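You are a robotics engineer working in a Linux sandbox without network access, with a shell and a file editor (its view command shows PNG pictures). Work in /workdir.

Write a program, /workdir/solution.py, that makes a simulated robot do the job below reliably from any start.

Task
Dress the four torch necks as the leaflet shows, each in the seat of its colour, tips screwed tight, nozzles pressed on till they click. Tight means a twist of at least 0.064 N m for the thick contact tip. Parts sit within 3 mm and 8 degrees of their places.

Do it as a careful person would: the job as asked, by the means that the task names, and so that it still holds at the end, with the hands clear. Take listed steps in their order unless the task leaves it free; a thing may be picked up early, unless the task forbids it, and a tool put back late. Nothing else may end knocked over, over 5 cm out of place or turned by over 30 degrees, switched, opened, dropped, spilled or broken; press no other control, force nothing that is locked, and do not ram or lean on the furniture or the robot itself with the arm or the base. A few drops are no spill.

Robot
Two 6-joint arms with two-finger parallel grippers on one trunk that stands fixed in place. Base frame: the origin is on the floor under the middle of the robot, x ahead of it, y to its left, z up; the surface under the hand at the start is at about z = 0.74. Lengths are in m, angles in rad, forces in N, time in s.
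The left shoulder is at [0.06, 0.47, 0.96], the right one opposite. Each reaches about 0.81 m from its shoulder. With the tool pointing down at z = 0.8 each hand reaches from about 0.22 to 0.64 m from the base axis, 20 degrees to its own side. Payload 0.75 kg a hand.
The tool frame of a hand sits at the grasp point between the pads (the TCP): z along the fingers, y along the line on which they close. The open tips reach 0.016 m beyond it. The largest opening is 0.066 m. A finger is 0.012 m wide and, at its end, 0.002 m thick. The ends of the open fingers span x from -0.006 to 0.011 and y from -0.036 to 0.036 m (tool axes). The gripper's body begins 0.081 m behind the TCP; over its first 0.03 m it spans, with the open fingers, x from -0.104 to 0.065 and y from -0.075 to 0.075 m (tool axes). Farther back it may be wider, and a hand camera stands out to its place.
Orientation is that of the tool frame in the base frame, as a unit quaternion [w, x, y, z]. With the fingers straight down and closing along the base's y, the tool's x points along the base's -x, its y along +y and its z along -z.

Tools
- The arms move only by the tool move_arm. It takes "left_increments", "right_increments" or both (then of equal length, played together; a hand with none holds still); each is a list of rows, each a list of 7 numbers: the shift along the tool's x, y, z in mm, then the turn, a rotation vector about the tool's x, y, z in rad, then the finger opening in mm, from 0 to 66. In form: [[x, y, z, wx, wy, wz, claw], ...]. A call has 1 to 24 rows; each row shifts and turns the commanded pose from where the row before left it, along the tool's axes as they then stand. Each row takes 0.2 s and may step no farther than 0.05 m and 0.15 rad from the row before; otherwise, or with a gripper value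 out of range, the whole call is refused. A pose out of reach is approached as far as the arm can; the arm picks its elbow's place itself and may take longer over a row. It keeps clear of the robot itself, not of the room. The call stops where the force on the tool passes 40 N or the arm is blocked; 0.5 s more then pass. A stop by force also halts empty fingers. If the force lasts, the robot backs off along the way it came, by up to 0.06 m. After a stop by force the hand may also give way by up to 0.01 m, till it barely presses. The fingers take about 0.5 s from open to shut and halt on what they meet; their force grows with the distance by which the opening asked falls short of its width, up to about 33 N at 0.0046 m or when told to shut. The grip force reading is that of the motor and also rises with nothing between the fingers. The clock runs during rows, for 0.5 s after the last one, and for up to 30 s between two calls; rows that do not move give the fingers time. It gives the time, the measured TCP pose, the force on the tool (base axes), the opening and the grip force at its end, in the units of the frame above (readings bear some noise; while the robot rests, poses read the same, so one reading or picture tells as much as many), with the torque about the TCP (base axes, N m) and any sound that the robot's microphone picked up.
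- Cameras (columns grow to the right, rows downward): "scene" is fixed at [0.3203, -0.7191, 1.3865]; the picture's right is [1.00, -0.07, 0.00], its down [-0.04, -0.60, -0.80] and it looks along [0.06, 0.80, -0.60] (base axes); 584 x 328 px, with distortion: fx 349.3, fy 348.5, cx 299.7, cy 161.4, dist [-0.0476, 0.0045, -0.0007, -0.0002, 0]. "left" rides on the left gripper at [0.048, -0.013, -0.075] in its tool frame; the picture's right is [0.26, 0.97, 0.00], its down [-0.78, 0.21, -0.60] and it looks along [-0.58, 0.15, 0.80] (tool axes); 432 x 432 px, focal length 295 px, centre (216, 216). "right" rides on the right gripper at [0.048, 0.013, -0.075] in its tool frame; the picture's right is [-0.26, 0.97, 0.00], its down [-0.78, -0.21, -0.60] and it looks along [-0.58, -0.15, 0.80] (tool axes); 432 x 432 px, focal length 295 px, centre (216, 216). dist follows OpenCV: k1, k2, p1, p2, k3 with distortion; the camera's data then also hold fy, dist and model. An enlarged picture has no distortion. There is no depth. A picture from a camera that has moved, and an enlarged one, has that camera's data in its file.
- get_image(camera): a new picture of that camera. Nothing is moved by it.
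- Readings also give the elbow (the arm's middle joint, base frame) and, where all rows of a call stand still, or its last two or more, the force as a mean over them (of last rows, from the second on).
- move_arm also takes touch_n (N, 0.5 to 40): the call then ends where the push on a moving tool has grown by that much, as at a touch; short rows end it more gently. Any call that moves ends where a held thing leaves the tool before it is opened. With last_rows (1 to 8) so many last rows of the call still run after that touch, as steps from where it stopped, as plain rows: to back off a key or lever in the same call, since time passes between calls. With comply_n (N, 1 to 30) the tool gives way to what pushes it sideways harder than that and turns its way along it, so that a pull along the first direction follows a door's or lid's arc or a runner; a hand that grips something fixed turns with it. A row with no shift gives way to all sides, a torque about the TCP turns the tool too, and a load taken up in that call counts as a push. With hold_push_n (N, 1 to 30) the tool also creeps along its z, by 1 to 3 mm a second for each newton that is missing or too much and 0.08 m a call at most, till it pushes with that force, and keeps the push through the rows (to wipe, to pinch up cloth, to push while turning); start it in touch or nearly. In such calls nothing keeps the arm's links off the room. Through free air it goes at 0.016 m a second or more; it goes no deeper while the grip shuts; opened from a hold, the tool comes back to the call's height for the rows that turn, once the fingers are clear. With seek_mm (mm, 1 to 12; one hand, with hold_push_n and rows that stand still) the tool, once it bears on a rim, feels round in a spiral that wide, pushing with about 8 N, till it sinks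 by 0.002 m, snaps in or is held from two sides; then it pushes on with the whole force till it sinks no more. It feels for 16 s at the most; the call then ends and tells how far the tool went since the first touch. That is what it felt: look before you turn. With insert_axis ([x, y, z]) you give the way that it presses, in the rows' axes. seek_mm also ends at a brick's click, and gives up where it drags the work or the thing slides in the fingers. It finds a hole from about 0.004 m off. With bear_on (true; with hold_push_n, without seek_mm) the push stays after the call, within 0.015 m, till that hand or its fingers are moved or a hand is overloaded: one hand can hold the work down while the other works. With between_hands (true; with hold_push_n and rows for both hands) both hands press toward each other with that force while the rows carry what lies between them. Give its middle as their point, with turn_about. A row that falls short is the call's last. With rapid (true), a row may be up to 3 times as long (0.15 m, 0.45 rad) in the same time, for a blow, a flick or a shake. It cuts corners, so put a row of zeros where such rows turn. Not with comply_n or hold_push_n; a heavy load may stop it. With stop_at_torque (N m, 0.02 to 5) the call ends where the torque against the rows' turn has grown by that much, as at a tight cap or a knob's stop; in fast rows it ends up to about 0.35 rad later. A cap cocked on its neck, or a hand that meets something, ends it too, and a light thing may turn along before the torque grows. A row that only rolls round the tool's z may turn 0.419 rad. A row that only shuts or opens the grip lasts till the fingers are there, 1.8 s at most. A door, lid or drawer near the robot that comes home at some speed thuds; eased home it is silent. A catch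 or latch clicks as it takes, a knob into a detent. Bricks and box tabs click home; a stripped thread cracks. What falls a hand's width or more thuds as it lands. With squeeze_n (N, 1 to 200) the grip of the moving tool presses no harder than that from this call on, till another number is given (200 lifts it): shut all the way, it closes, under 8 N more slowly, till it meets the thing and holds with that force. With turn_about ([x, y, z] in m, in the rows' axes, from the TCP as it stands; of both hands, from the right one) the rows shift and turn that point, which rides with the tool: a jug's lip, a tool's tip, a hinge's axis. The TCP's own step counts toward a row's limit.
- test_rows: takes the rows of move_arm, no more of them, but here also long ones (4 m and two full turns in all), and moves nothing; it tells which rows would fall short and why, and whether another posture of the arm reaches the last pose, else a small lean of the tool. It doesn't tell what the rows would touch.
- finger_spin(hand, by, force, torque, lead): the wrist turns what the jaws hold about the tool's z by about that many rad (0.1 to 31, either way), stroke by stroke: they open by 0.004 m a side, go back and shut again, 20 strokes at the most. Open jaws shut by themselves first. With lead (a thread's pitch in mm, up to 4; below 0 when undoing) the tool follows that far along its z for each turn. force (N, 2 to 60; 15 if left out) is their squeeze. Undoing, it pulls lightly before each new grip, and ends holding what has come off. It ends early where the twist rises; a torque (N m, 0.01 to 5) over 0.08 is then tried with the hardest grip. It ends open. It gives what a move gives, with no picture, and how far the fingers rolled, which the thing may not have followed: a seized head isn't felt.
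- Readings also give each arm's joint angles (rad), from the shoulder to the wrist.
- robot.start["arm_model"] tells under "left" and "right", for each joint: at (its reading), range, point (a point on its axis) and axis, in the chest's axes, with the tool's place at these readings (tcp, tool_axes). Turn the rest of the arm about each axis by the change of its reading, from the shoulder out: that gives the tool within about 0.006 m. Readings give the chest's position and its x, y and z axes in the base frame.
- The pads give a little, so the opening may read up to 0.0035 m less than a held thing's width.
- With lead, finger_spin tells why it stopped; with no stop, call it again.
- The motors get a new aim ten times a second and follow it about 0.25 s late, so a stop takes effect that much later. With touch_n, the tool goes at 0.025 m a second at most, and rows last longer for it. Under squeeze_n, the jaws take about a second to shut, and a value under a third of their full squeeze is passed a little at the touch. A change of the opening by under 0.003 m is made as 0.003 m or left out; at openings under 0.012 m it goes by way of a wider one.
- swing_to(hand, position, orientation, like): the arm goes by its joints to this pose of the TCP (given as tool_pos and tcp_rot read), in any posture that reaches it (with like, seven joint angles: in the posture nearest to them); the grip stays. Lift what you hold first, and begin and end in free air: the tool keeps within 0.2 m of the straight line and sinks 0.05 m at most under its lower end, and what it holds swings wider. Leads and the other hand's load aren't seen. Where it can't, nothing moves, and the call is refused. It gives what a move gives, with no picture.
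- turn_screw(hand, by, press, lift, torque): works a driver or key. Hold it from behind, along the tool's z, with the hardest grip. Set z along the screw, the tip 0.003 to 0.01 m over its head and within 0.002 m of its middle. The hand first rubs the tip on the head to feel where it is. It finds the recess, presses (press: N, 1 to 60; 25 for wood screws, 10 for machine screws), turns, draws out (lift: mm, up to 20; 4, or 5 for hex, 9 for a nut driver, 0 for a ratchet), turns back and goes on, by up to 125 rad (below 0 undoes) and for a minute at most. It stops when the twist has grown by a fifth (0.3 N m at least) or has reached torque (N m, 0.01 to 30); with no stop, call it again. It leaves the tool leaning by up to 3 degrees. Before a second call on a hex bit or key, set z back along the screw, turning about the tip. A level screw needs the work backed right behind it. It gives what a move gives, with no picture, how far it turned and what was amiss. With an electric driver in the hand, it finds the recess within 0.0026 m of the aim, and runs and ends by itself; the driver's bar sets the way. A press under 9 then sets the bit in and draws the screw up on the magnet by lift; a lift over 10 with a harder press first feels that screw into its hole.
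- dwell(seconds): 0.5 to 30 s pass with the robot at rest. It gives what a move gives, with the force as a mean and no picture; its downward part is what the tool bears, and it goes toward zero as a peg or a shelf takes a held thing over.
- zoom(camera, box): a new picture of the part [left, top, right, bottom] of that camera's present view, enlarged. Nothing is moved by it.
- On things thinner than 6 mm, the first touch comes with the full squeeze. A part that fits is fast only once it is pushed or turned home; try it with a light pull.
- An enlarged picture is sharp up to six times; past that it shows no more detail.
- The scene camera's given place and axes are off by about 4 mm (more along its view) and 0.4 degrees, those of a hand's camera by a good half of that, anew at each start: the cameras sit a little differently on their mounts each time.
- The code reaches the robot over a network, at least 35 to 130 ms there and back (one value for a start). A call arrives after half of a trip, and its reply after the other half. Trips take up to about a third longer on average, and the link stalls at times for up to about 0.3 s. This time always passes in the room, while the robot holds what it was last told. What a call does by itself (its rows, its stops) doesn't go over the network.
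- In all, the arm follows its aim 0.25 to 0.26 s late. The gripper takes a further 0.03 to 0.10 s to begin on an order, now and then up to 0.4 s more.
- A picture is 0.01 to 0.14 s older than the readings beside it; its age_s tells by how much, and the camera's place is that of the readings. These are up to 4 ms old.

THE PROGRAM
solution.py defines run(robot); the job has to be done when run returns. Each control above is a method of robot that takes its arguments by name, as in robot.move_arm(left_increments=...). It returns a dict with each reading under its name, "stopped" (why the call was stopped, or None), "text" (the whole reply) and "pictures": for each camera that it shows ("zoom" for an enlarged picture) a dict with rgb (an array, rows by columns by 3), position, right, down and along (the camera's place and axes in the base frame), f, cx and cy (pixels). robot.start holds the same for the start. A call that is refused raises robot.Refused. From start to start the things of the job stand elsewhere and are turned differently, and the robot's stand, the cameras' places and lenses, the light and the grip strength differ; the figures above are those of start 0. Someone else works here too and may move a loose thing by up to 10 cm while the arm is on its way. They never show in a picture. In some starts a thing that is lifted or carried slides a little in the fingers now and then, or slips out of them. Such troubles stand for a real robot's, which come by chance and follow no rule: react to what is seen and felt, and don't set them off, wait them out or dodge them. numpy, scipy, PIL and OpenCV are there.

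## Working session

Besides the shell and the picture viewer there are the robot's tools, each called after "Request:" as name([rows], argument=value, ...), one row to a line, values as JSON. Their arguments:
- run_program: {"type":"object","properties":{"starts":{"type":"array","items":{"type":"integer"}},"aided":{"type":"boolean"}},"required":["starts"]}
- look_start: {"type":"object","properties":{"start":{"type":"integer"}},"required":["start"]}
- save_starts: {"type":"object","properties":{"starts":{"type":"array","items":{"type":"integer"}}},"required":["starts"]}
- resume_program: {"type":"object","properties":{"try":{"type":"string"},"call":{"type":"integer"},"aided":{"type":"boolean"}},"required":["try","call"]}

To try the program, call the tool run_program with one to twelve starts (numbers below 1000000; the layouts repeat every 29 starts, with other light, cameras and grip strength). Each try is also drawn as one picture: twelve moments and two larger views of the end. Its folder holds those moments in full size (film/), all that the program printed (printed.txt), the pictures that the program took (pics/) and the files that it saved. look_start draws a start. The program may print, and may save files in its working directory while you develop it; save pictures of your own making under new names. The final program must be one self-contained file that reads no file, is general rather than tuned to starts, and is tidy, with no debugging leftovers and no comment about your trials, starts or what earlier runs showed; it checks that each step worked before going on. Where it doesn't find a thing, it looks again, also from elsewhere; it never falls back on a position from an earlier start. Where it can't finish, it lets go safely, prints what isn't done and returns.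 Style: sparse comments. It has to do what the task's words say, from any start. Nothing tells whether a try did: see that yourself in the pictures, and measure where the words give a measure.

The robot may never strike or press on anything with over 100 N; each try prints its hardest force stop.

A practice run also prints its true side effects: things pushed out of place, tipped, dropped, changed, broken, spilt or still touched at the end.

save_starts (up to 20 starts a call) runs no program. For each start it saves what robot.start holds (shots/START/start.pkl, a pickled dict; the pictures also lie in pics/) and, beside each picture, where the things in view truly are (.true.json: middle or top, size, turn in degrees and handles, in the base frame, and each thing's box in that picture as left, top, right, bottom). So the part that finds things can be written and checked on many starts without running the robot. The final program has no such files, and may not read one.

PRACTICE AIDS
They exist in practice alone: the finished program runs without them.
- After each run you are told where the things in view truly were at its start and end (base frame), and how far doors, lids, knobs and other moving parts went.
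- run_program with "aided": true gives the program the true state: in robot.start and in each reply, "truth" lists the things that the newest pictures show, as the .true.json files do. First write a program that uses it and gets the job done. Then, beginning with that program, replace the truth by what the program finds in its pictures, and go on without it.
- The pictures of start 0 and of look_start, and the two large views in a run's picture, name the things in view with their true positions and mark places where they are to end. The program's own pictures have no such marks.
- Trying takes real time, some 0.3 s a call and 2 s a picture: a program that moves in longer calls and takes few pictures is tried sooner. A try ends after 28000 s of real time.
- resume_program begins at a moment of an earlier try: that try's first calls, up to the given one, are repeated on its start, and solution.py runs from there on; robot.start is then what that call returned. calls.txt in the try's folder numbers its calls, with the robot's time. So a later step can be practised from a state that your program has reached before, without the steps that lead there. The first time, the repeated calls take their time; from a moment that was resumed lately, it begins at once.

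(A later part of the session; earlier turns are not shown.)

```bash
cd /workdir && cat src/job.py
```

```text
class Job(Worker):
    """Finds the bench and the parts, and dresses the necks in the leaflet's order."""

    def __init__(self, robot):
        super().__init__(robot)
        self.routes, self.goal, self.views = None, None, []

    def rise_and_rest(self, arm):
        """The first move, before the bench is known: high over it to the arm's own side."""
        q = arm.q
        while fk(arm.hand, q)[2, 3] < 1.03:
            q[1] -= 0.03
        arm.follow([q, arm.rest])

    def take_sight(self, view, span):
        turn_to_fixtures(view, span)
        information = fit_fixtures(view, self.world.hidden, (10, 6, 4, 2, 2), [0.02] * 3 + [0.2] * 3)
        if information is not None:
            view.arm.add_sight(view, information)
            self.views.append(view)
        return information is not None

    def find_bench(self, arm, guess):
        """Looks for the rail, first where it is guessed to be and then to either side; sets the arm's origin."""
        for aside in (0, -0.12, 0.12, -0.24, 0.24, 0.06, -0.06):
            arm.origin, arm.claw = shifted(guess, aside * EY), 66.0
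            view = self.look(arm, np.array((-0.06, 0, 0.76)), (0.34, 0.38), (0.2, 0.4, 0.6, 0.75), floor=0.88)
            if view:
                arm.grip(0.032)
                arm.fit_mount([view, arm.picture()])
                view.T = arm.model(view.q) @ arm.mount
                F = inv(search_fixtures(view)[0])
                arm.origin, view.T = F @ arm.origin, F @ view.T
                if self.take_sight(view, 0.1):
                    return
        raise Setback("the rail cannot be found")

    def calibrate(self, arm):
        """Looks at the fixtures from many postures, to learn where the hand truly is for given readings."""
        done, views = [arm.q], []

        def cost(q):
            novelty = np.linalg.norm((q[:, None] - np.array(done)) * (2, 2, 1.5, 0.7, 1.2, 0.5), axis=2).min(1)
            return 0.15 * np.abs(q - arm.q).max(1) + 0.5 * np.maximum(np.abs(q[:, 3]) - 1.8, 0) - np.minimum(novelty, 1 if early else 1.8)
        while len(arm.sights) < 12 and len(done) < 20:
            early = len(arm.sights) < 4
            arm.claw = (66.0, 66.0, 36.0)[len(done) % 3]
            ranges = ((0.28, 0.33), (0.2, 0.5, 0.7)) if early else ((0.17, 0.22, 0.28), (0.2, 0.5, 0.75, 0.95))
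            view = self.look(arm, np.array((-0.045, 0, 0.76)), *ranges, cost, 0.86 if early else TABLE + 0.03)
            done.append(arm.q)
            if view:
                views.append(view)
                self.take_sight(view, 0.1 if early else 0.03)
        if len(arm.sights) < 7:
            raise Setback("the fixtures cannot be made out")
        arm.fit_mount(views)
        arm.fit_errors()

    def sweep(self, arm, targets, distances=(0.33,)):
        """Pictures of those of these places on the table that lie on the arm's side."""
        arm.claw, other = 66.0, SHOULDER[HANDS[arm.hand == "left"]]
        X = [np.array((*xy, TABLE)) for xy in targets]
        X = [p for p in X if np.linalg.norm(p - arm.shoulder) < np.linalg.norm(p - apply(arm.origin, other)) + 0.08]
        views = [self.look(arm, p, distances, (0.05, 0.25, 0.45, 0.65, 0.85)) for p in X]
        return [v for v in views if v]

    def get_bearings(self):
        middle = np.mean([arm.T[1, 3] for arm in self.arms]) - 0.04
        guess, arms = pose(p=(-0.5, -middle, 0)), sorted(self.arms, key=lambda arm: abs(arm.shoulder[1] - middle))
        for arm in self.arms:
            self.rise_and_rest(arm)
        for arm in arms:
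            self.find_bench(arm, guess)
            self.calibrate(arm)
            self.views += self.sweep(arm, OVERVIEW)
            guess = arm.base(arm.errors)
        self.world.leaflet = find_leaflet(self.views) or self.world.leaflet
        read_colours(self.world, self.views)
        self.survey(self.views)
        self.views = []

    def survey(self, views=()):
        """Finds the loose parts anew; while some are missing, it looks from other places too."""
        before, views = self.world.loose(), list(views)
        for targets, distances in ((OVERVIEW * (not views), (0.33,)), (CORNERS, (0.24, 0.28))):
            for arm in sorted(self.arms, key=lambda arm: arm is not self.busy):
                views += self.sweep(arm, targets, distances)
            self.world.things = [t for t in self.world.things if t.station]
            find_parts(self.world, views, self.ghosts)
            self.search_stations()
            if not any(self.world.missing(shape) for shape in LEVELS):
                break
        for thing in self.world.things:
            if thing.shape is NECK and not thing.colour:
                thing.colour = min({s.colour for s in self.world.seats} - {t.colour for t in self.world.things})
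        for thing in self.world.loose():
            for old in before:
                if old.shape is thing.shape and old.turn_known and np.linalg.norm(old.middle - thing.middle) < 0.004:
                    thing.T, thing.turn_known = old.T, True
        self.stale = False

    def search_stations(self):
        """Looks whether a missing part has come to rest on a station."""
        for station in self.world.seats + self.world.pockets:
            shape = (list(LEVELS) + [None])[len(self.world.stack(station))]
            if shape and self.world.missing(shape) and (station.is_seat or shape is NECK):
                thing = Thing(shape, shifted(station.T, LEVELS[shape][2] * EZ), station)
                self.world.things.append(thing)
                if not self.seen_on_station(thing, looks=1):
                    self.world.things.remove(thing)

    def holder(self):
        return next((arm for arm in self.arms if arm.held), None)

    def part_on(self, station, shape):
        return next((t for t in self.world.stack(station) if t.shape is shape), None)

    def clear_corners(self):
        """Moves one of the parts that the seated necks would shut in; tells whether there was one."""
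        scene = copy.copy(self.world)
        scene.things = self.world.loose() + [Thing(NECK, s.T, s) for s in self.world.seats]
        if self.holder():
            self.set_down(self.holder(), np.zeros((2, 1)))
            return True
        for thing in self.world.loose():
            poses = [thing.T] if thing.turn_known else [thing.T, thing.T @ pose(rx(np.pi), thing.shape.length * EZ)]
            if max(taking_costs(scene, self.arms, thing, P).min() for P in poses) > 1.3 and thing.middle[0] > 0:
                if not thing.turn_known:
                    self.inspect(thing)
                    return True
                if self.relocate(thing, np.zeros((2, 1))):
                    return True
        return False

    def seat_of(self, neck):
        return next(s for s in self.world.seats if s.colour == neck.colour)

    def next_neck(self):
        """Takes one step toward having the necks in their seats; tells whether there was any to take."""
        arm, necks = self.holder(), [t for t in self.world.things if t.shape is NECK]
        self.routes = routes = self.routes or NeckRoutes(self.world, self.arms)
        taken = [t.station for t in necks if t.station]
        if arm:
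            neck = arm.held
            self.check_hold(arm, [arm.picture()])
            if not neck.turn_known:
                raise Setback(f"the foot of the {neck} cannot be made out")
            standing = routes.costs(self.seat_of(neck), taken)[2]
            costs, flips = np.array([station_stances(self.world, arm, NECK, s, [inv(neck.T)]) for s in routes.stations])[:, :, 0].swapaxes(0, 1)
            costs = costs + np.tile(standing, 2) + [[99 * (s in taken)] for s in routes.stations]
            i, j = cheapest(costs + self.noise(costs.shape))
            self.put(arm, routes.stations[i], AZIMUTHS[j], flips[i, j])
            return True
        for neck in necks:
            if not neck.station:
                return self.fetch(NECK, [np.minimum(routes.costs(self.seat_of(neck), taken)[1].mean(-1) / 5, 5)]) is not None
            if neck.station is self.seat_of(neck) and not neck.home:
                self.press_again(neck)
                return True
        left = {t.station: t for t in necks if t.station is not self.seat_of(t)}
        if not left:
            return False
        begun = [s for s, t in left.items() if t.turn_known]
        start = (begun or routes.best_order({s: self.seat_of(t) for s, t in left.items()}, [s for s in taken if s not in left])[1])[0]
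        neck = left[start]
        held = routes.costs(self.seat_of(neck), [s for s in taken if s is not start])[1]
        turn_ = round(np.arctan2(neck.T[1, 0], neck.T[0, 0]) / AZIMUTHS[1])
        later = held[..., (turn_ - np.arange(72)) % 36] if neck.turn_known else held.mean(-1, keepdims=True)
        costs, flips = np.array([station_stances(self.world, arm, NECK, start, GRASPS[NECK]) for arm in self.arms]).swapaxes(0, 1)
        k = cheapest(costs + later + self.noise(costs.shape))
        T = pose(rz(AZIMUTHS[k[2]]), neck.T[:3, 3]) @ GRASPS[NECK][k[1]]
        self.take(neck, Hold(0, self.arms[k[0]], T, flips[k], 2 * NECK.radius + 0.005, 0))
        return True

    def fetch(self, shape, wanted):
        """Takes a loose part so that it can go to one of the stations; wanted is the cost of that [station, arm, grasp].

        If no part lies right for that, one is moved instead.
        """
        parts = self.world.loose(shape)
        for thing in parts:
            if not thing.turn_known:
                self.inspect(thing)
        if not parts:
            self.stale = True
            raise Setback(f"a {shape.name} is missing")
        costs = np.array([taking_costs(self.world, self.arms, t, t.T) for t in parts])[:, None] + wanted
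        costs += self.noise(costs.shape)
        pairs = np.minimum(costs.min((2, 3)), 6)
        for i, j in sorted(zip(*linear_sum_assignment(pairs)), key=pairs.__getitem__):
            thing = parts[i]
            if pairs[i, j] < 2.5 + self.doubt:
                a, g = cheapest(costs[i, j])
                T, opening = direct_grasps(shape, thing.T)[g], 2 * shape.radius + 0.007
                cost, flip = stances(self.world, self.arms[a], T, opening, [thing])
                k = (cost + self.noise(len(T))).argmin()
                self.take(thing, Hold(0, self.arms[a], T[k], flip[k], opening, 0))
                thing.turn_known = shape is not NECK
                return j
            if self.relocate(thing, wanted[j]):
                return j
        raise Setback(f"no {shape.name} can be got at")

    def next_part(self, shape, below):
        """Takes one step toward having a part of this kind home on each neck; tells whether there was any to take."""
        arm = self.holder()
        seats = [s for s in self.world.seats if self.part_on(s, below) and not self.part_on(s, shape)]
        if arm:
            self.check_hold(arm, [arm.picture()])
            costs, flips = np.array([station_stances(self.world, arm, shape, s, [inv(arm.held.T)]) for s in seats])[:, :, 0].swapaxes(0, 1)
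            costs += self.noise(costs.shape) + [[0.8 * (s is not self.goal)] for s in seats]
            if costs.min() < 5 and self.doubt < 3:
                i, j = cheapest(costs)
                self.put(arm, seats[i], AZIMUTHS[j], flips[i, j])
            else:
                self.set_down(arm, np.zeros((2, 1)))
            return True
        for thing in self.world.things:
            if thing.shape is shape and thing.station and not thing.home:
                (self.screw if shape is TIP else self.press_again)(thing)
                return True
        if seats:
            wanted = [[station_stances(self.world, a, shape, s, GRASPS[shape], AZIMUTHS[::2])[0].min(-1) for a in self.arms] for s in seats]
            self.goal = seats[self.fetch(shape, np.array(wanted))]
        return bool(seats)

    def recover(self):
        """Frees the hand after a setback."""
        arm = self.busy
        if arm is None:
            return
        if arm.slipped:
            arm.held, self.stale = None, True
        if not arm.held and arm.claw < 30:
            arm.grip(arm.reading("opening") + 0.012)
        if room(self.world, arm, arm.q, held=arm.held) < 0.012:
            self.withdraw(arm)

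    def persist(self, step, *args):
        """Repeats a step till there is nothing left to it, with a fresh start after each setback."""
        trouble = None
        for _ in range(60):
            try:
                if trouble:
                    self.recover()
                if self.stale and not self.holder():
                    self.survey()
                if not step(*args):
                    return
                trouble, self.doubt = None, max(self.doubt - 0.5, 0)
            except Setback as setback:
                print("setback:", setback)
                trouble, self.doubt = setback, self.doubt + 1
                if self.doubt > 7:
                    break
        raise Setback(str(trouble or "the work does not get on"))

    def review(self):
        """Looks at all nozzles once more; tells whether one needed another push."""
        for seat in self.world.seats:
            if nozzle := self.part_on(seat, NOZZLE):
                self.confirm(nozzle)
        return self.next_part(NOZZLE, TIP)

    def work(self):
        if not any(self.world.stack(s) for s in self.world.seats):
            self.persist(self.clear_corners)
        self.persist(self.next_neck)
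        for below, shape in zip(LEVELS, list(LEVELS)[1:]):
            self.persist(self.next_part, shape, below)
        self.persist(self.review)

    def wind_up(self):
        """Lays down what is still held and takes the hands away."""
        for _ in range(4):
            try:
                self.recover()
                if self.holder():
                    self.set_down(self.holder(), np.zeros((2, 1)))
                return self.park()
            except Setback as setback:
                print("setback:", setback)
                self.doubt += 1

    def report(self):
        undone = [f"the {shape.name} on {seat}" for shape in LEVELS for seat in self.world.seats
                  if not any(t.shape is shape and t.home and t.colour in (None, seat.colour) for t in self.world.stack(seat))]
        print("Not done: " + ", ".join(undone) if undone else "All four necks are dressed.")


OVERVIEW = [(-0.15, 0.27), (0.12, 0.3), (0.11, 0.02), (-0.15, 0.02), (-0.15, -0.23), (0.12, -0.23)]
CORNERS = [(-0.2, 0.36), (0, 0.35), (0.18, 0.3), (0.08, 0.14), (-0.08, 0.15), (-0.22, 0.12), (-0.22, -0.1), (-0.07, -0.05),
           (0.08, -0.08), (0.18, -0.27), (0, -0.27), (-0.2, -0.29)]


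def run(robot):
    job = Job(robot)
    try:
        job.get_bearings()
        job.work()
    except Setback as setback:
        print("giving up:", setback)
    job.wind_up()
    job.report()
```

```bash
cd /workdir && cat src/skills.py
```

```text
class Worker:
    """Moves one arm at a time, looks at things and handles them."""

    def __init__(self, robot):
        link = Link(robot)
        self.arms = [Arm(link, hand) for hand in HANDS]
        self.world = World()
        self.busy, self.stale, self.ghosts = None, False, []
        self.doubt, self.random = 0, np.random.default_rng(0)

    def noise(self, size):
        """Added to costs, so that what has just failed is tried in another way."""
        return 0.4 * self.doubt * self.random.random(size)

    def park(self):
        if self.busy:
            self.travel(self.busy, self.busy.rest)
            self.busy = None

    def travel(self, arm, goal):
        if self.busy is not arm:
            self.park()
            self.busy = arm
        for _ in range(4):
            path = route(self.world, arm, arm.q, goal)
            if path:
                arm.follow(path)
                if np.abs(arm.q - goal).max() < 0.08:
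                    return
            elif path := route(self.world, arm, arm.q, arm.rest):
                arm.follow(path)
                if not route(self.world, arm, arm.q, goal):
                    break
            else:
                self.withdraw(arm)
        raise Setback("the arm does not get there")

    def withdraw(self, arm):
        """Draws the hand back or up, whichever way has more room."""
        T = arm.T
        moves = [0.045 * unit(up * EZ - back * T[:3, 2]) for back, up in ((1, 0), (1, 0.5), (1, 2), (0, 1))][3 * bool(arm.held):]
        paths = [arm.reach(shifted(T, np.outer((0.3, 0.6, 1), d)), np.sign(arm.q[4])) for d in moves]
        spaces = [min(room(self.world, arm, q).min(), 0.002) if ease(q).min() > 0 else -1 for q in paths]
        if max(spaces) > -1:
            arm.glide(shifted(T, moves[np.argmax(spaces)]))
        else:
            arm.follow([arm.q - 0.08 * np.eye(6)[1]])

    def turn_to(self, arm, target, distances, slants, cost=None, floor=TABLE + 0.03):
        """Takes the camera to a viewpoint with room, the steepest unless a cost is given; tells whether there was one."""
        q, slant = viewpoints(arm, target, distances, slants)
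        if not len(q):
            return False
        costs = cost(q) if cost else slant + 0.1 * np.abs(q - arm.q).max(1) + 0.2 * (q[:, 4] * arm.q[4] < 0)
        q = q[np.argsort(costs + self.noise(len(q)))[:600]]
        for batch in np.array_split(q, len(q) // 40 + 1):
            ok = room(self.world, arm, batch, 0.066, floor=floor) > 0.015
            if ok.any():
                self.travel(arm, batch[ok.argmax()])
                return True
        return False

    def look(self, arm, *args, **options):
        return arm.picture() if self.turn_to(arm, *args, **options) else None

    def face(self, thing, distances, slants, tried=()):
        """Takes a camera to where nothing hides the part, on another side than the views tried; gives its arm."""
        X, arm = thing.middle, self.nearer_arm(thing.middle)
        arm.claw = 66.0

        def cost(q):
            eyes = (arm.model(q) @ arm.mount)[:, :3, 3]
            rays = unit(eyes - X)
            blocked = self.world.gaps(np.linspace(X + 0.03 * rays, eyes, 12), [thing], 0).min(0) < 0.012
            known = sum(rays @ unit(v.T[:3, 3] - X) > 0.85 for v in tried)
            return np.abs(rays @ thing.T[:3, 2]) + (1 - rays[:, 2]) * (not thing.upright) + 2 * blocked + known + 0.1 * np.abs(q - arm.q).max(1)
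        if not self.turn_to(arm, X, distances, slants, cost):
            raise Setback(f"the {thing} cannot be looked at")
        return arm

    def nearer_arm(self, X):
        return min(self.arms, key=lambda arm: np.linalg.norm(arm.shoulder - X))

    def lose(self, thing):
        self.world.things.remove(thing)
        self.ghosts.append(thing)
        self.stale = True
        raise Setback(f"the {thing} is not where it was seen")

    def refit(self, thing, views):
        """Places a part anew by close pictures; for a contact tip this also tells which way it points."""
        shape, sights = thing.shape, [sight(self.world, v, [thing]) for v in views]
        if thing.station:
            T, share, _ = fit_shifted(shape, thing.T, sights, [0.0015, 0.0015, 0.001])
        else:
            starts = [thing.T]
            if not thing.upright and not thing.turn_known:
                starts.append(thing.T @ pose(rx(np.pi), shape.length * EZ))
            T, share, _ = max((fit_on_table(shape, P, sights) for P in starts), key=lambda f: f[1])
        if share < 0.33:
            self.lose(thing)
        thing.T = T

    def inspect(self, thing):
        """Looks at a lying part from near by."""
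        arm = self.face(thing, (0.2, 0.26), (0.1, 0.35, 0.6, 0.85))
        self.refit(thing, [arm.close_up(thing.middle, thing.shape.length + 0.03)])
        thing.turn_known = True

    def reach_for(self, thing, hold):
        """Brings the open fingers round a part, after a last look at it; gives their pose."""
        arm, G, seen = hold.arm, inv(thing.T) @ hold.T, thing.T
        openings = hold.opening + np.array((0, 0.004, 0.008, 0.02))
        arm.claw = 1e3 * min(widest(self.world, arm, [backed(hold.T, 0.04)], hold.flip, openings, [thing]), 0.066)
        self.travel(arm, arm.reach(backed(hold.T, 0.04), hold.flip))
        self.refit(thing, [arm.picture()])
        T = thing.T @ G
        if np.abs(apply(thing.T, thing.shape.shell) - apply(seen, thing.shape.shell)).max() > 0.005 \
                and stances(self.world, arm, T, hold.opening, [thing])[0] == np.inf:
            raise Setback(f"the {thing} has moved")
        if hold.opening > 2 * thing.shape.radius:
            arm.grip(widest(self.world, arm, [T, backed(T, 0.02)], hold.flip, openings[:3], [thing]))
        else:
            arm.grip(hold.opening)
        for back, within in ((0.014, 0.001), (0, 0.0012)):
            arm.glide(backed(T, back))
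            arm.home_in(PADS, apply(backed(T, back), PADS), within, tries=3)
        return T

    def take(self, thing, hold):
        """Grips a part and lifts it."""
        arm, T = hold.arm, self.reach_for(thing, hold)
        arm.width = arm.grip(0)
        if abs(arm.width - GRIPPED[thing.shape]) > 0.0025:
            self.lose(thing)
        place, station = thing.T, thing.station
        squared = pose(rz(hold.skew), T[:3, 3]) @ shifted(place, -T[:3, 3])
        self.world.things.remove(thing)
        thing.T, thing.station, thing.home, arm.held = inv(T) @ squared, None, False, thing
        try:
            if station and station.is_seat:
                self.draw_out(arm)
            arm.glide(shifted(T, 0.04 * EZ))
        except Setback:
            self.let_go(arm, place, station)
            raise

    def draw_out(self, arm):
        """Pulls a neck from a seat by force rather than by way, for any push to the side wedges it."""
        T = arm.T
        for force in (6, 9, 12, 15, 18, 21, 24):
            arm.glide(shifted(T, (arm.T[2, 3] - T[2, 3] + 0.002) * EZ), force=force * EZ)
            if arm.T[2, 3] - T[2, 3] > FOOT:
                return
        raise Setback(f"the {arm.held} sticks in the seat")

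    def check_hold(self, arm, views):
        thing = arm.held
        T, share, _ = fit_in_hand(thing.shape, thing.T, views, (5, 2.5, 1, 0.5))
        if share > 0.35:
            thing.T = T
        if thing.shape is NECK:
            close = arm.close_up(apply(arm.T @ thing.T, 0.012 * EZ), 0.05)
            T, share, _ = fit_in_hand(NECK, find_foot(thing.T, close), [views[0], close], (1.5, 0.8, 0.5, 0.4), 0.001, foot_edges)
            if share > 0.35:
                thing.T, thing.turn_known = T, True

    def let_go(self, arm, T, station=None):
        """Opens the hand where it is and draws it back; the part is then taken to be at T."""
        thing, arm.held = arm.held, None
        thing.T, thing.station = T, station
        self.world.things.append(thing)
        openings = arm.width + np.array((0.007, 0.011, 0.015))
        arm.grip(widest(self.world, arm, [arm.T], np.sign(arm.q[4]), openings, self.world.stack(station) if station else [thing]))
        self.withdraw(arm)

    def set_down(self, arm, wanted):
        """Lays the held part on a free spot from which it is easily taken; wanted adds a cost for each [arm, grasp]."""
        thing, shape = arm.held, arm.held.shape
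        self.check_hold(arm, [arm.picture()])
        G, upright = inv(thing.T), abs((arm.T @ thing.T)[2, 2]) > 0.8 and shape in (RING, DIFFUSER)
        G = pose(rz(-np.arctan2(G[1, 2], G[0, 2]))) @ G if not upright else G
        users = [a for a, costs in zip(self.arms, wanted) if costs.min() < 2]
        best = (np.inf, None, None)
        for n, P in enumerate(free_spots(self.world, shape, upright, users + [arm])[:120]):
            cost, flip = stances(self.world, arm, shifted(P, 0.001 * EZ) @ G, arm.width + 0.009, [])
            for k in np.argsort(cost)[:1 if upright else len(P):2]:
                if cost[k] < min(best[0], 3):
                    later = np.sort((taking_costs(self.world, self.arms, thing, P[k]) + wanted).min(1))
                    best = min(best, (cost[k] + later[0] + 0.2 * min(later[1], 3), P[k], flip[k]), key=lambda b: b[0])
            if best[0] < 0.5 + 0.03 * n:
                break
        if best[1] is None:
            raise Setback(f"there is no free spot for the {thing}")
        T, point = best[1] @ G, apply(thing.T, shape.length / 2 * EZ)
        self.travel(arm, arm.reach(shifted(T, 0.04 * EZ), best[2]))
        arm.glide(shifted(T, 0.008 * EZ))
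        arm.sink(point, apply(T, point), 0.001)
        self.let_go(arm, best[1])
        if upright:
            self.refit(thing, [arm.picture()])
        else:
            self.inspect(thing)

    def drag(self, thing, hold):
        """Draws a part that cannot be gripped out of its corner, with the fingertips on it."""
        arm, start, others = hold.arm, thing.T, np.linspace(0.3, 1, 4)
        shell, options = apply(start, thing.shape.shell), []
        space = min(self.world.gaps(shell, [thing], 0).min() - 0.001, 0.002)
        for length, azimuth in zip(*combinations((0.015, 0.03, 0.06), AZIMUTHS[::6])):
            d = np.outer(others, length * rz(azimuth)[:, 0])
            cost, flip = stances(self.world, arm, shifted(hold.T, d), hold.opening, [thing])
            if cost.max() < np.inf and self.world.gaps(shell + d[:, None], [thing], 0).min() > space:
                thing.T = shifted(start, d[-1])
                later = best_hold(self.world, self.arms, thing, True).cost
                options.append((min(later, 9) + 0.3 * cost.max() + 8 * length + self.noise(1)[0], d[-1]))
        thing.T = start
        if not options:
            raise Setback(f"the {thing} cannot be moved")
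        d = min(options, key=lambda o: o[0])[1]
        T, force = self.reach_for(thing, hold), (0 if thing.shape is RING else -4) * EZ
        arm.glide(T, force=force, point=PADS)
        arm.glide(shifted(T, d), 0.003, force=force, point=PADS)
        thing.T = shifted(thing.T, d)
        arm.glide(shifted(T, d + 0.04 * EZ))
        self.inspect(thing)

    def relocate(self, thing, wanted):
        """Moves a part that lies awkwardly to a better spot, or a step toward it; tells whether there was a way."""
        for self.world.give in (0, 0.007):
            hold = best_hold(self.world, self.arms, thing, True, self.noise)
            other = best_hold(self.world, self.arms, thing, False, self.noise) if hold.cost > 2.5 else hold
            if min(hold.cost, other.cost) < np.inf:
                break
        try:
            if other.cost + 0.7 < hold.cost:
                self.drag(thing, other)
            elif hold.cost < np.inf:
                self.take(thing, hold)
                self.world.give = 0
                self.set_down(hold.arm, wanted)
        finally:
            self.world.give = 0
        return min(hold.cost, other.cost) < np.inf

    def locate(self, station, views, but=None):
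        """The pose of a station as these views show it."""
        stack = [t for t in self.world.stack(station) if t is not but]
        if not stack and not station.is_seat:
            return station.T
        sights = [sight(self.world, v, stack) for v in views]
        T, share, _ = fit_shifted(Stack(stack) if stack else Socket, station.T, sights, [0.001, 0.001, 0.0005])
        return T if share > 0.4 else station.T

    def put(self, arm, station, azimuth, flip):
        """Fits the held part to a station, lets go and checks that it is there."""
        thing = arm.held
        clear, mouth, rest = LEVELS[thing.shape]
        base = station.T

        def at(height):
            return base @ pose(rz(azimuth), height * EZ) @ inv(thing.T)
        self.travel(arm, arm.reach(at(clear + 0.015), flip))
        for miss in SEARCH:
            arm.glide(at(clear + 0.007))
            views = [arm.picture(), arm.close_up(apply(base, clear * EZ), 0.06)]
            azimuth += self.hold_turn(arm, views)
            base = self.locate(station, views)
            arm.glide(at(mouth + 0.005))
            if self.enter(arm, apply(base, (*miss, mouth))):
                return self.push_home(arm, base[2, 3] + rest, station)
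        arm.glide(at(clear + 0.015))
        raise Setback(f"the {thing} does not go onto {station}")

    def enter(self, arm, mouth):
        """Lowers the held part; tells whether it has gone in far enough to be let go."""
        shape, point = arm.held.shape, arm.held.T[:3, 3]

        def depth():
            return mouth[2] - apply(arm.T, point)[2]
        try:
            arm.sink(point, mouth, 0.005)
        except Setback:
            if shape is TIP and arm.reading("opening") < arm.width - 0.002:
                return True
            raise
        if shape is TIP:
            return depth() > 0.0012
        if 0.0025 < depth() < 0.009:
            arm.glide(shifted(arm.T, (depth() - 0.012) * EZ), 0.004, force=-2 * EZ, point=point)
        if shape is NECK and depth() < 0.008:
            arm.seek()
        return depth() > 0.008

    def hold_turn(self, arm, views):
        """Checks the hold; gives the half turn by which the part's frame has changed with that, if any."""
        before = arm.held.T
        self.check_hold(arm, views)
        return np.pi * (before[:3, 0] @ arm.held.T[:3, 0] < 0)

    def push_home(self, arm, height, station):
        """Presses the held part down till its lower end is at this height, or a nozzle till it clicks, and lets go."""
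        thing, clicks, point = arm.held, arm.clicks, arm.held.T[:3, 3]
        T = shifted(arm.T, (height - apply(arm.T, point)[2]) * EZ)
        if thing.shape is not TIP:
            for force in (0, 8, 14, 20, 26) if thing.shape is NOZZLE else (0, 3, 7):
                arm.glide(T, 0.008, force=-force * EZ, point=point)
                if arm.clicks > clicks if thing.shape is NOZZLE else apply(arm.T, point)[2] < height + 0.002:
                    break
            if force > 3:
                arm.glide(arm.T, force=0 * EZ)
        thing.clicked = thing.clicked or arm.clicks > clicks
        X = (T @ thing.T)[:3, 0]
        self.let_go(arm, pose(rz(np.arctan2(X[1], X[0])), station.T[:3, 3] + LEVELS[thing.shape][2] * EZ), station)
        self.confirm(thing, self.pictures(arm, thing))

    def pictures(self, arm, thing):
        """A wide and a close picture of a part on a station."""
        length = min(thing.shape.length, 0.06)
        return [arm.picture(), arm.close_up(apply(thing.T, (length / 2 - 0.005) * EZ), length + 0.04)]

    def measure(self, thing, views):
        """Finds how high a part sits on what is below it; gives its pose in these views, or None if they do not show it."""
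        station, shape = thing.station, thing.shape
        clear, _, rest = LEVELS[shape]
        base, sights = self.locate(station, views, thing), [sight(self.world, v, [thing]) for v in views]
        across = unit(np.cross(thing.middle - views[0].T[:3, 3], EZ))

        def fit(height):
            return fit_shape(shape, sights, lambda x: pose(thing.T[:3, :3], base[:3, 3] + x[0] * across + (height + x[1]) * EZ),
                             [0.001, 0.003], (3, 1.5, 0.8, 0.5))
        heights = np.arange(rest, rest + 0.011 if shape is TIP else clear, 0.004)
        T, share, count = max(map(fit, heights), key=lambda f: (f[1] - 0.35) * f[2])
        if share < 0.47 or share * count < 60:
            return None
        thing.proud = T[2, 3] - base[2, 3] - rest
        thing.T = pose(T[:3, :3], apply(station.T, (rest + thing.proud) * EZ))
        thing.home = thing.proud < 0.002 and shape is not TIP and (shape is not NOZZLE or thing.clicked or thing.proud < 0.001)
        return T

    def seen_on_station(self, thing, views=(), looks=2):
        """Measures a part by these views, and failing that from other sides; tells whether it was there."""
        tried = []
        while not views or self.measure(thing, views) is None:
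            tried += views[:1]
            if not looks:
                return False
            views, looks = self.pictures(self.face(thing, (0.15, 0.2, 0.26), (0.7, 0.9, 1.1), tried), thing), looks - 1
        return True

    def confirm(self, thing, views=()):
        if not self.seen_on_station(thing, views):
            self.lose(thing)

    def press_again(self, thing):
        """Takes a part that sits too high anew and pushes it down."""
        T = thing.T @ pose(rz(AZIMUTHS)) @ np.array(GRASPS[thing.shape])[:, None]
        station, opening = thing.station, 2 * thing.shape.radius + 0.009
        costs, flips = np.array([stances(self.world, arm, T, opening, [thing], (-thing.proud,)) for arm in self.arms]).swapaxes(0, 1)
        k = cheapest(costs + self.noise(costs.shape))
        arm = self.arms[k[0]]
        T = self.reach_for(thing, Hold(0, arm, T[k[1:]], flips[k], opening, 0))
        arm.width = arm.grip(0)
        self.world.things.remove(thing)
        thing.T, arm.held = inv(T) @ thing.T, thing
        self.push_home(arm, (T @ thing.T)[2, 3] - thing.proud, station)

    def screw(self, tip):
        """Turns a contact tip down stroke by stroke, and on past its seat with the hardest grip, which slips well above 0.064 N m."""
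        station = tip.station
        arcs = [(longest_arc(self.world, arm, station, G), arm, G) for arm in self.arms for G in TWISTS]
        (n, azimuths, flip), arm, G = max(arcs, key=lambda a: min(a[0][0], 28) - 8 * self.noise(1)[0])
        if n < 8:
            raise Setback(f"there is no room to turn the tip on {station}")
        first, last = azimuths[max(n - 28, 0) // 2:][:28][[0, -1]]
        point, place = apply(inv(G), 0.019 * EZ), tip.T[:3, 3]

        def at(azimuth):
            return pose(rz(azimuth), place) @ G

        def sweep(end, **options):
            start = (first + last) / 2 + wrap(np.arctan2(arm.T[1, 2], arm.T[0, 2]) - (first + last) / 2)
            arm.follow(arm.reach(at(np.linspace(start, end, int(abs(end - start) / 0.12) + 2)[1:]), flip), point=point, **options)

        def stroke(hard):
            if np.linalg.norm(offset(arm.T, at(first))[:3]) > 0.01:
                arm.glide(at(first))
            arm.home_in(point, place + 0.019 * EZ, 0.0015, tries=2)
            if not 0.008 < arm.grip(0, 200 if hard else 12) < 0.0125:
                raise Setback("the fingers have missed the tip")
            sweep(last, force=-2 * EZ)
            arm.grip(0.026)
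            sweep(first)

        arm.claw, advance = 26.0, PITCH * (first - last) / (2 * np.pi)
        self.travel(arm, arm.reach(backed(at(first), 0.04), flip))
        left, allowed, hard = tip.proud, 0.0009, False
        for _ in range(10):
            T = self.measure(tip, self.pictures(arm, tip))
            if T is None:
                self.withdraw(arm)
                self.confirm(tip)
                raise Setback(f"the tip on {station} is hard to see")
            if left < -OVERTURN:
                if tip.proud < allowed:
                    tip.home = True
                    return self.withdraw(arm)
                allowed += 0.0003
            hard = hard or tip.proud > left + 0.001
            place, left = T[:3, 3], max(left, tip.proud)
            for _ in range(int(0.0019 / advance) + 1):
                stroke(hard or left < 0.0005 + advance)
                place, left = place - np.clip(left, 0, advance) * EZ, left - advance
                if left < -OVERTURN:
                    break
        raise Setback(f"the tip on {station} does not go home")


def cheapest(costs):
    if not np.min(costs) < 50:
        raise Setback("no arm can get at it")
    return np.unravel_index(np.argmin(costs), np.shape(costs))


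PADS = np.array((0.003, 0, 0.012))
GRIPPED = {NECK: 0.0232, RING: 0.0283, DIFFUSER: 0.0188, TIP: 0.0108, NOZZLE: 0.0271}
PITCH, OVERTURN = 0.00115, 0.0004
SEARCH = 1e-3 * np.array([(0, 0), (0, 0), (1.2, 0), (-1.2, 0), (0, 1.2), (0, -1.2)])
TWISTS = [grasp(tilt, 0.019, (0.003, 0.0085)) for tilt in (80, 70, 90, 60)]
```

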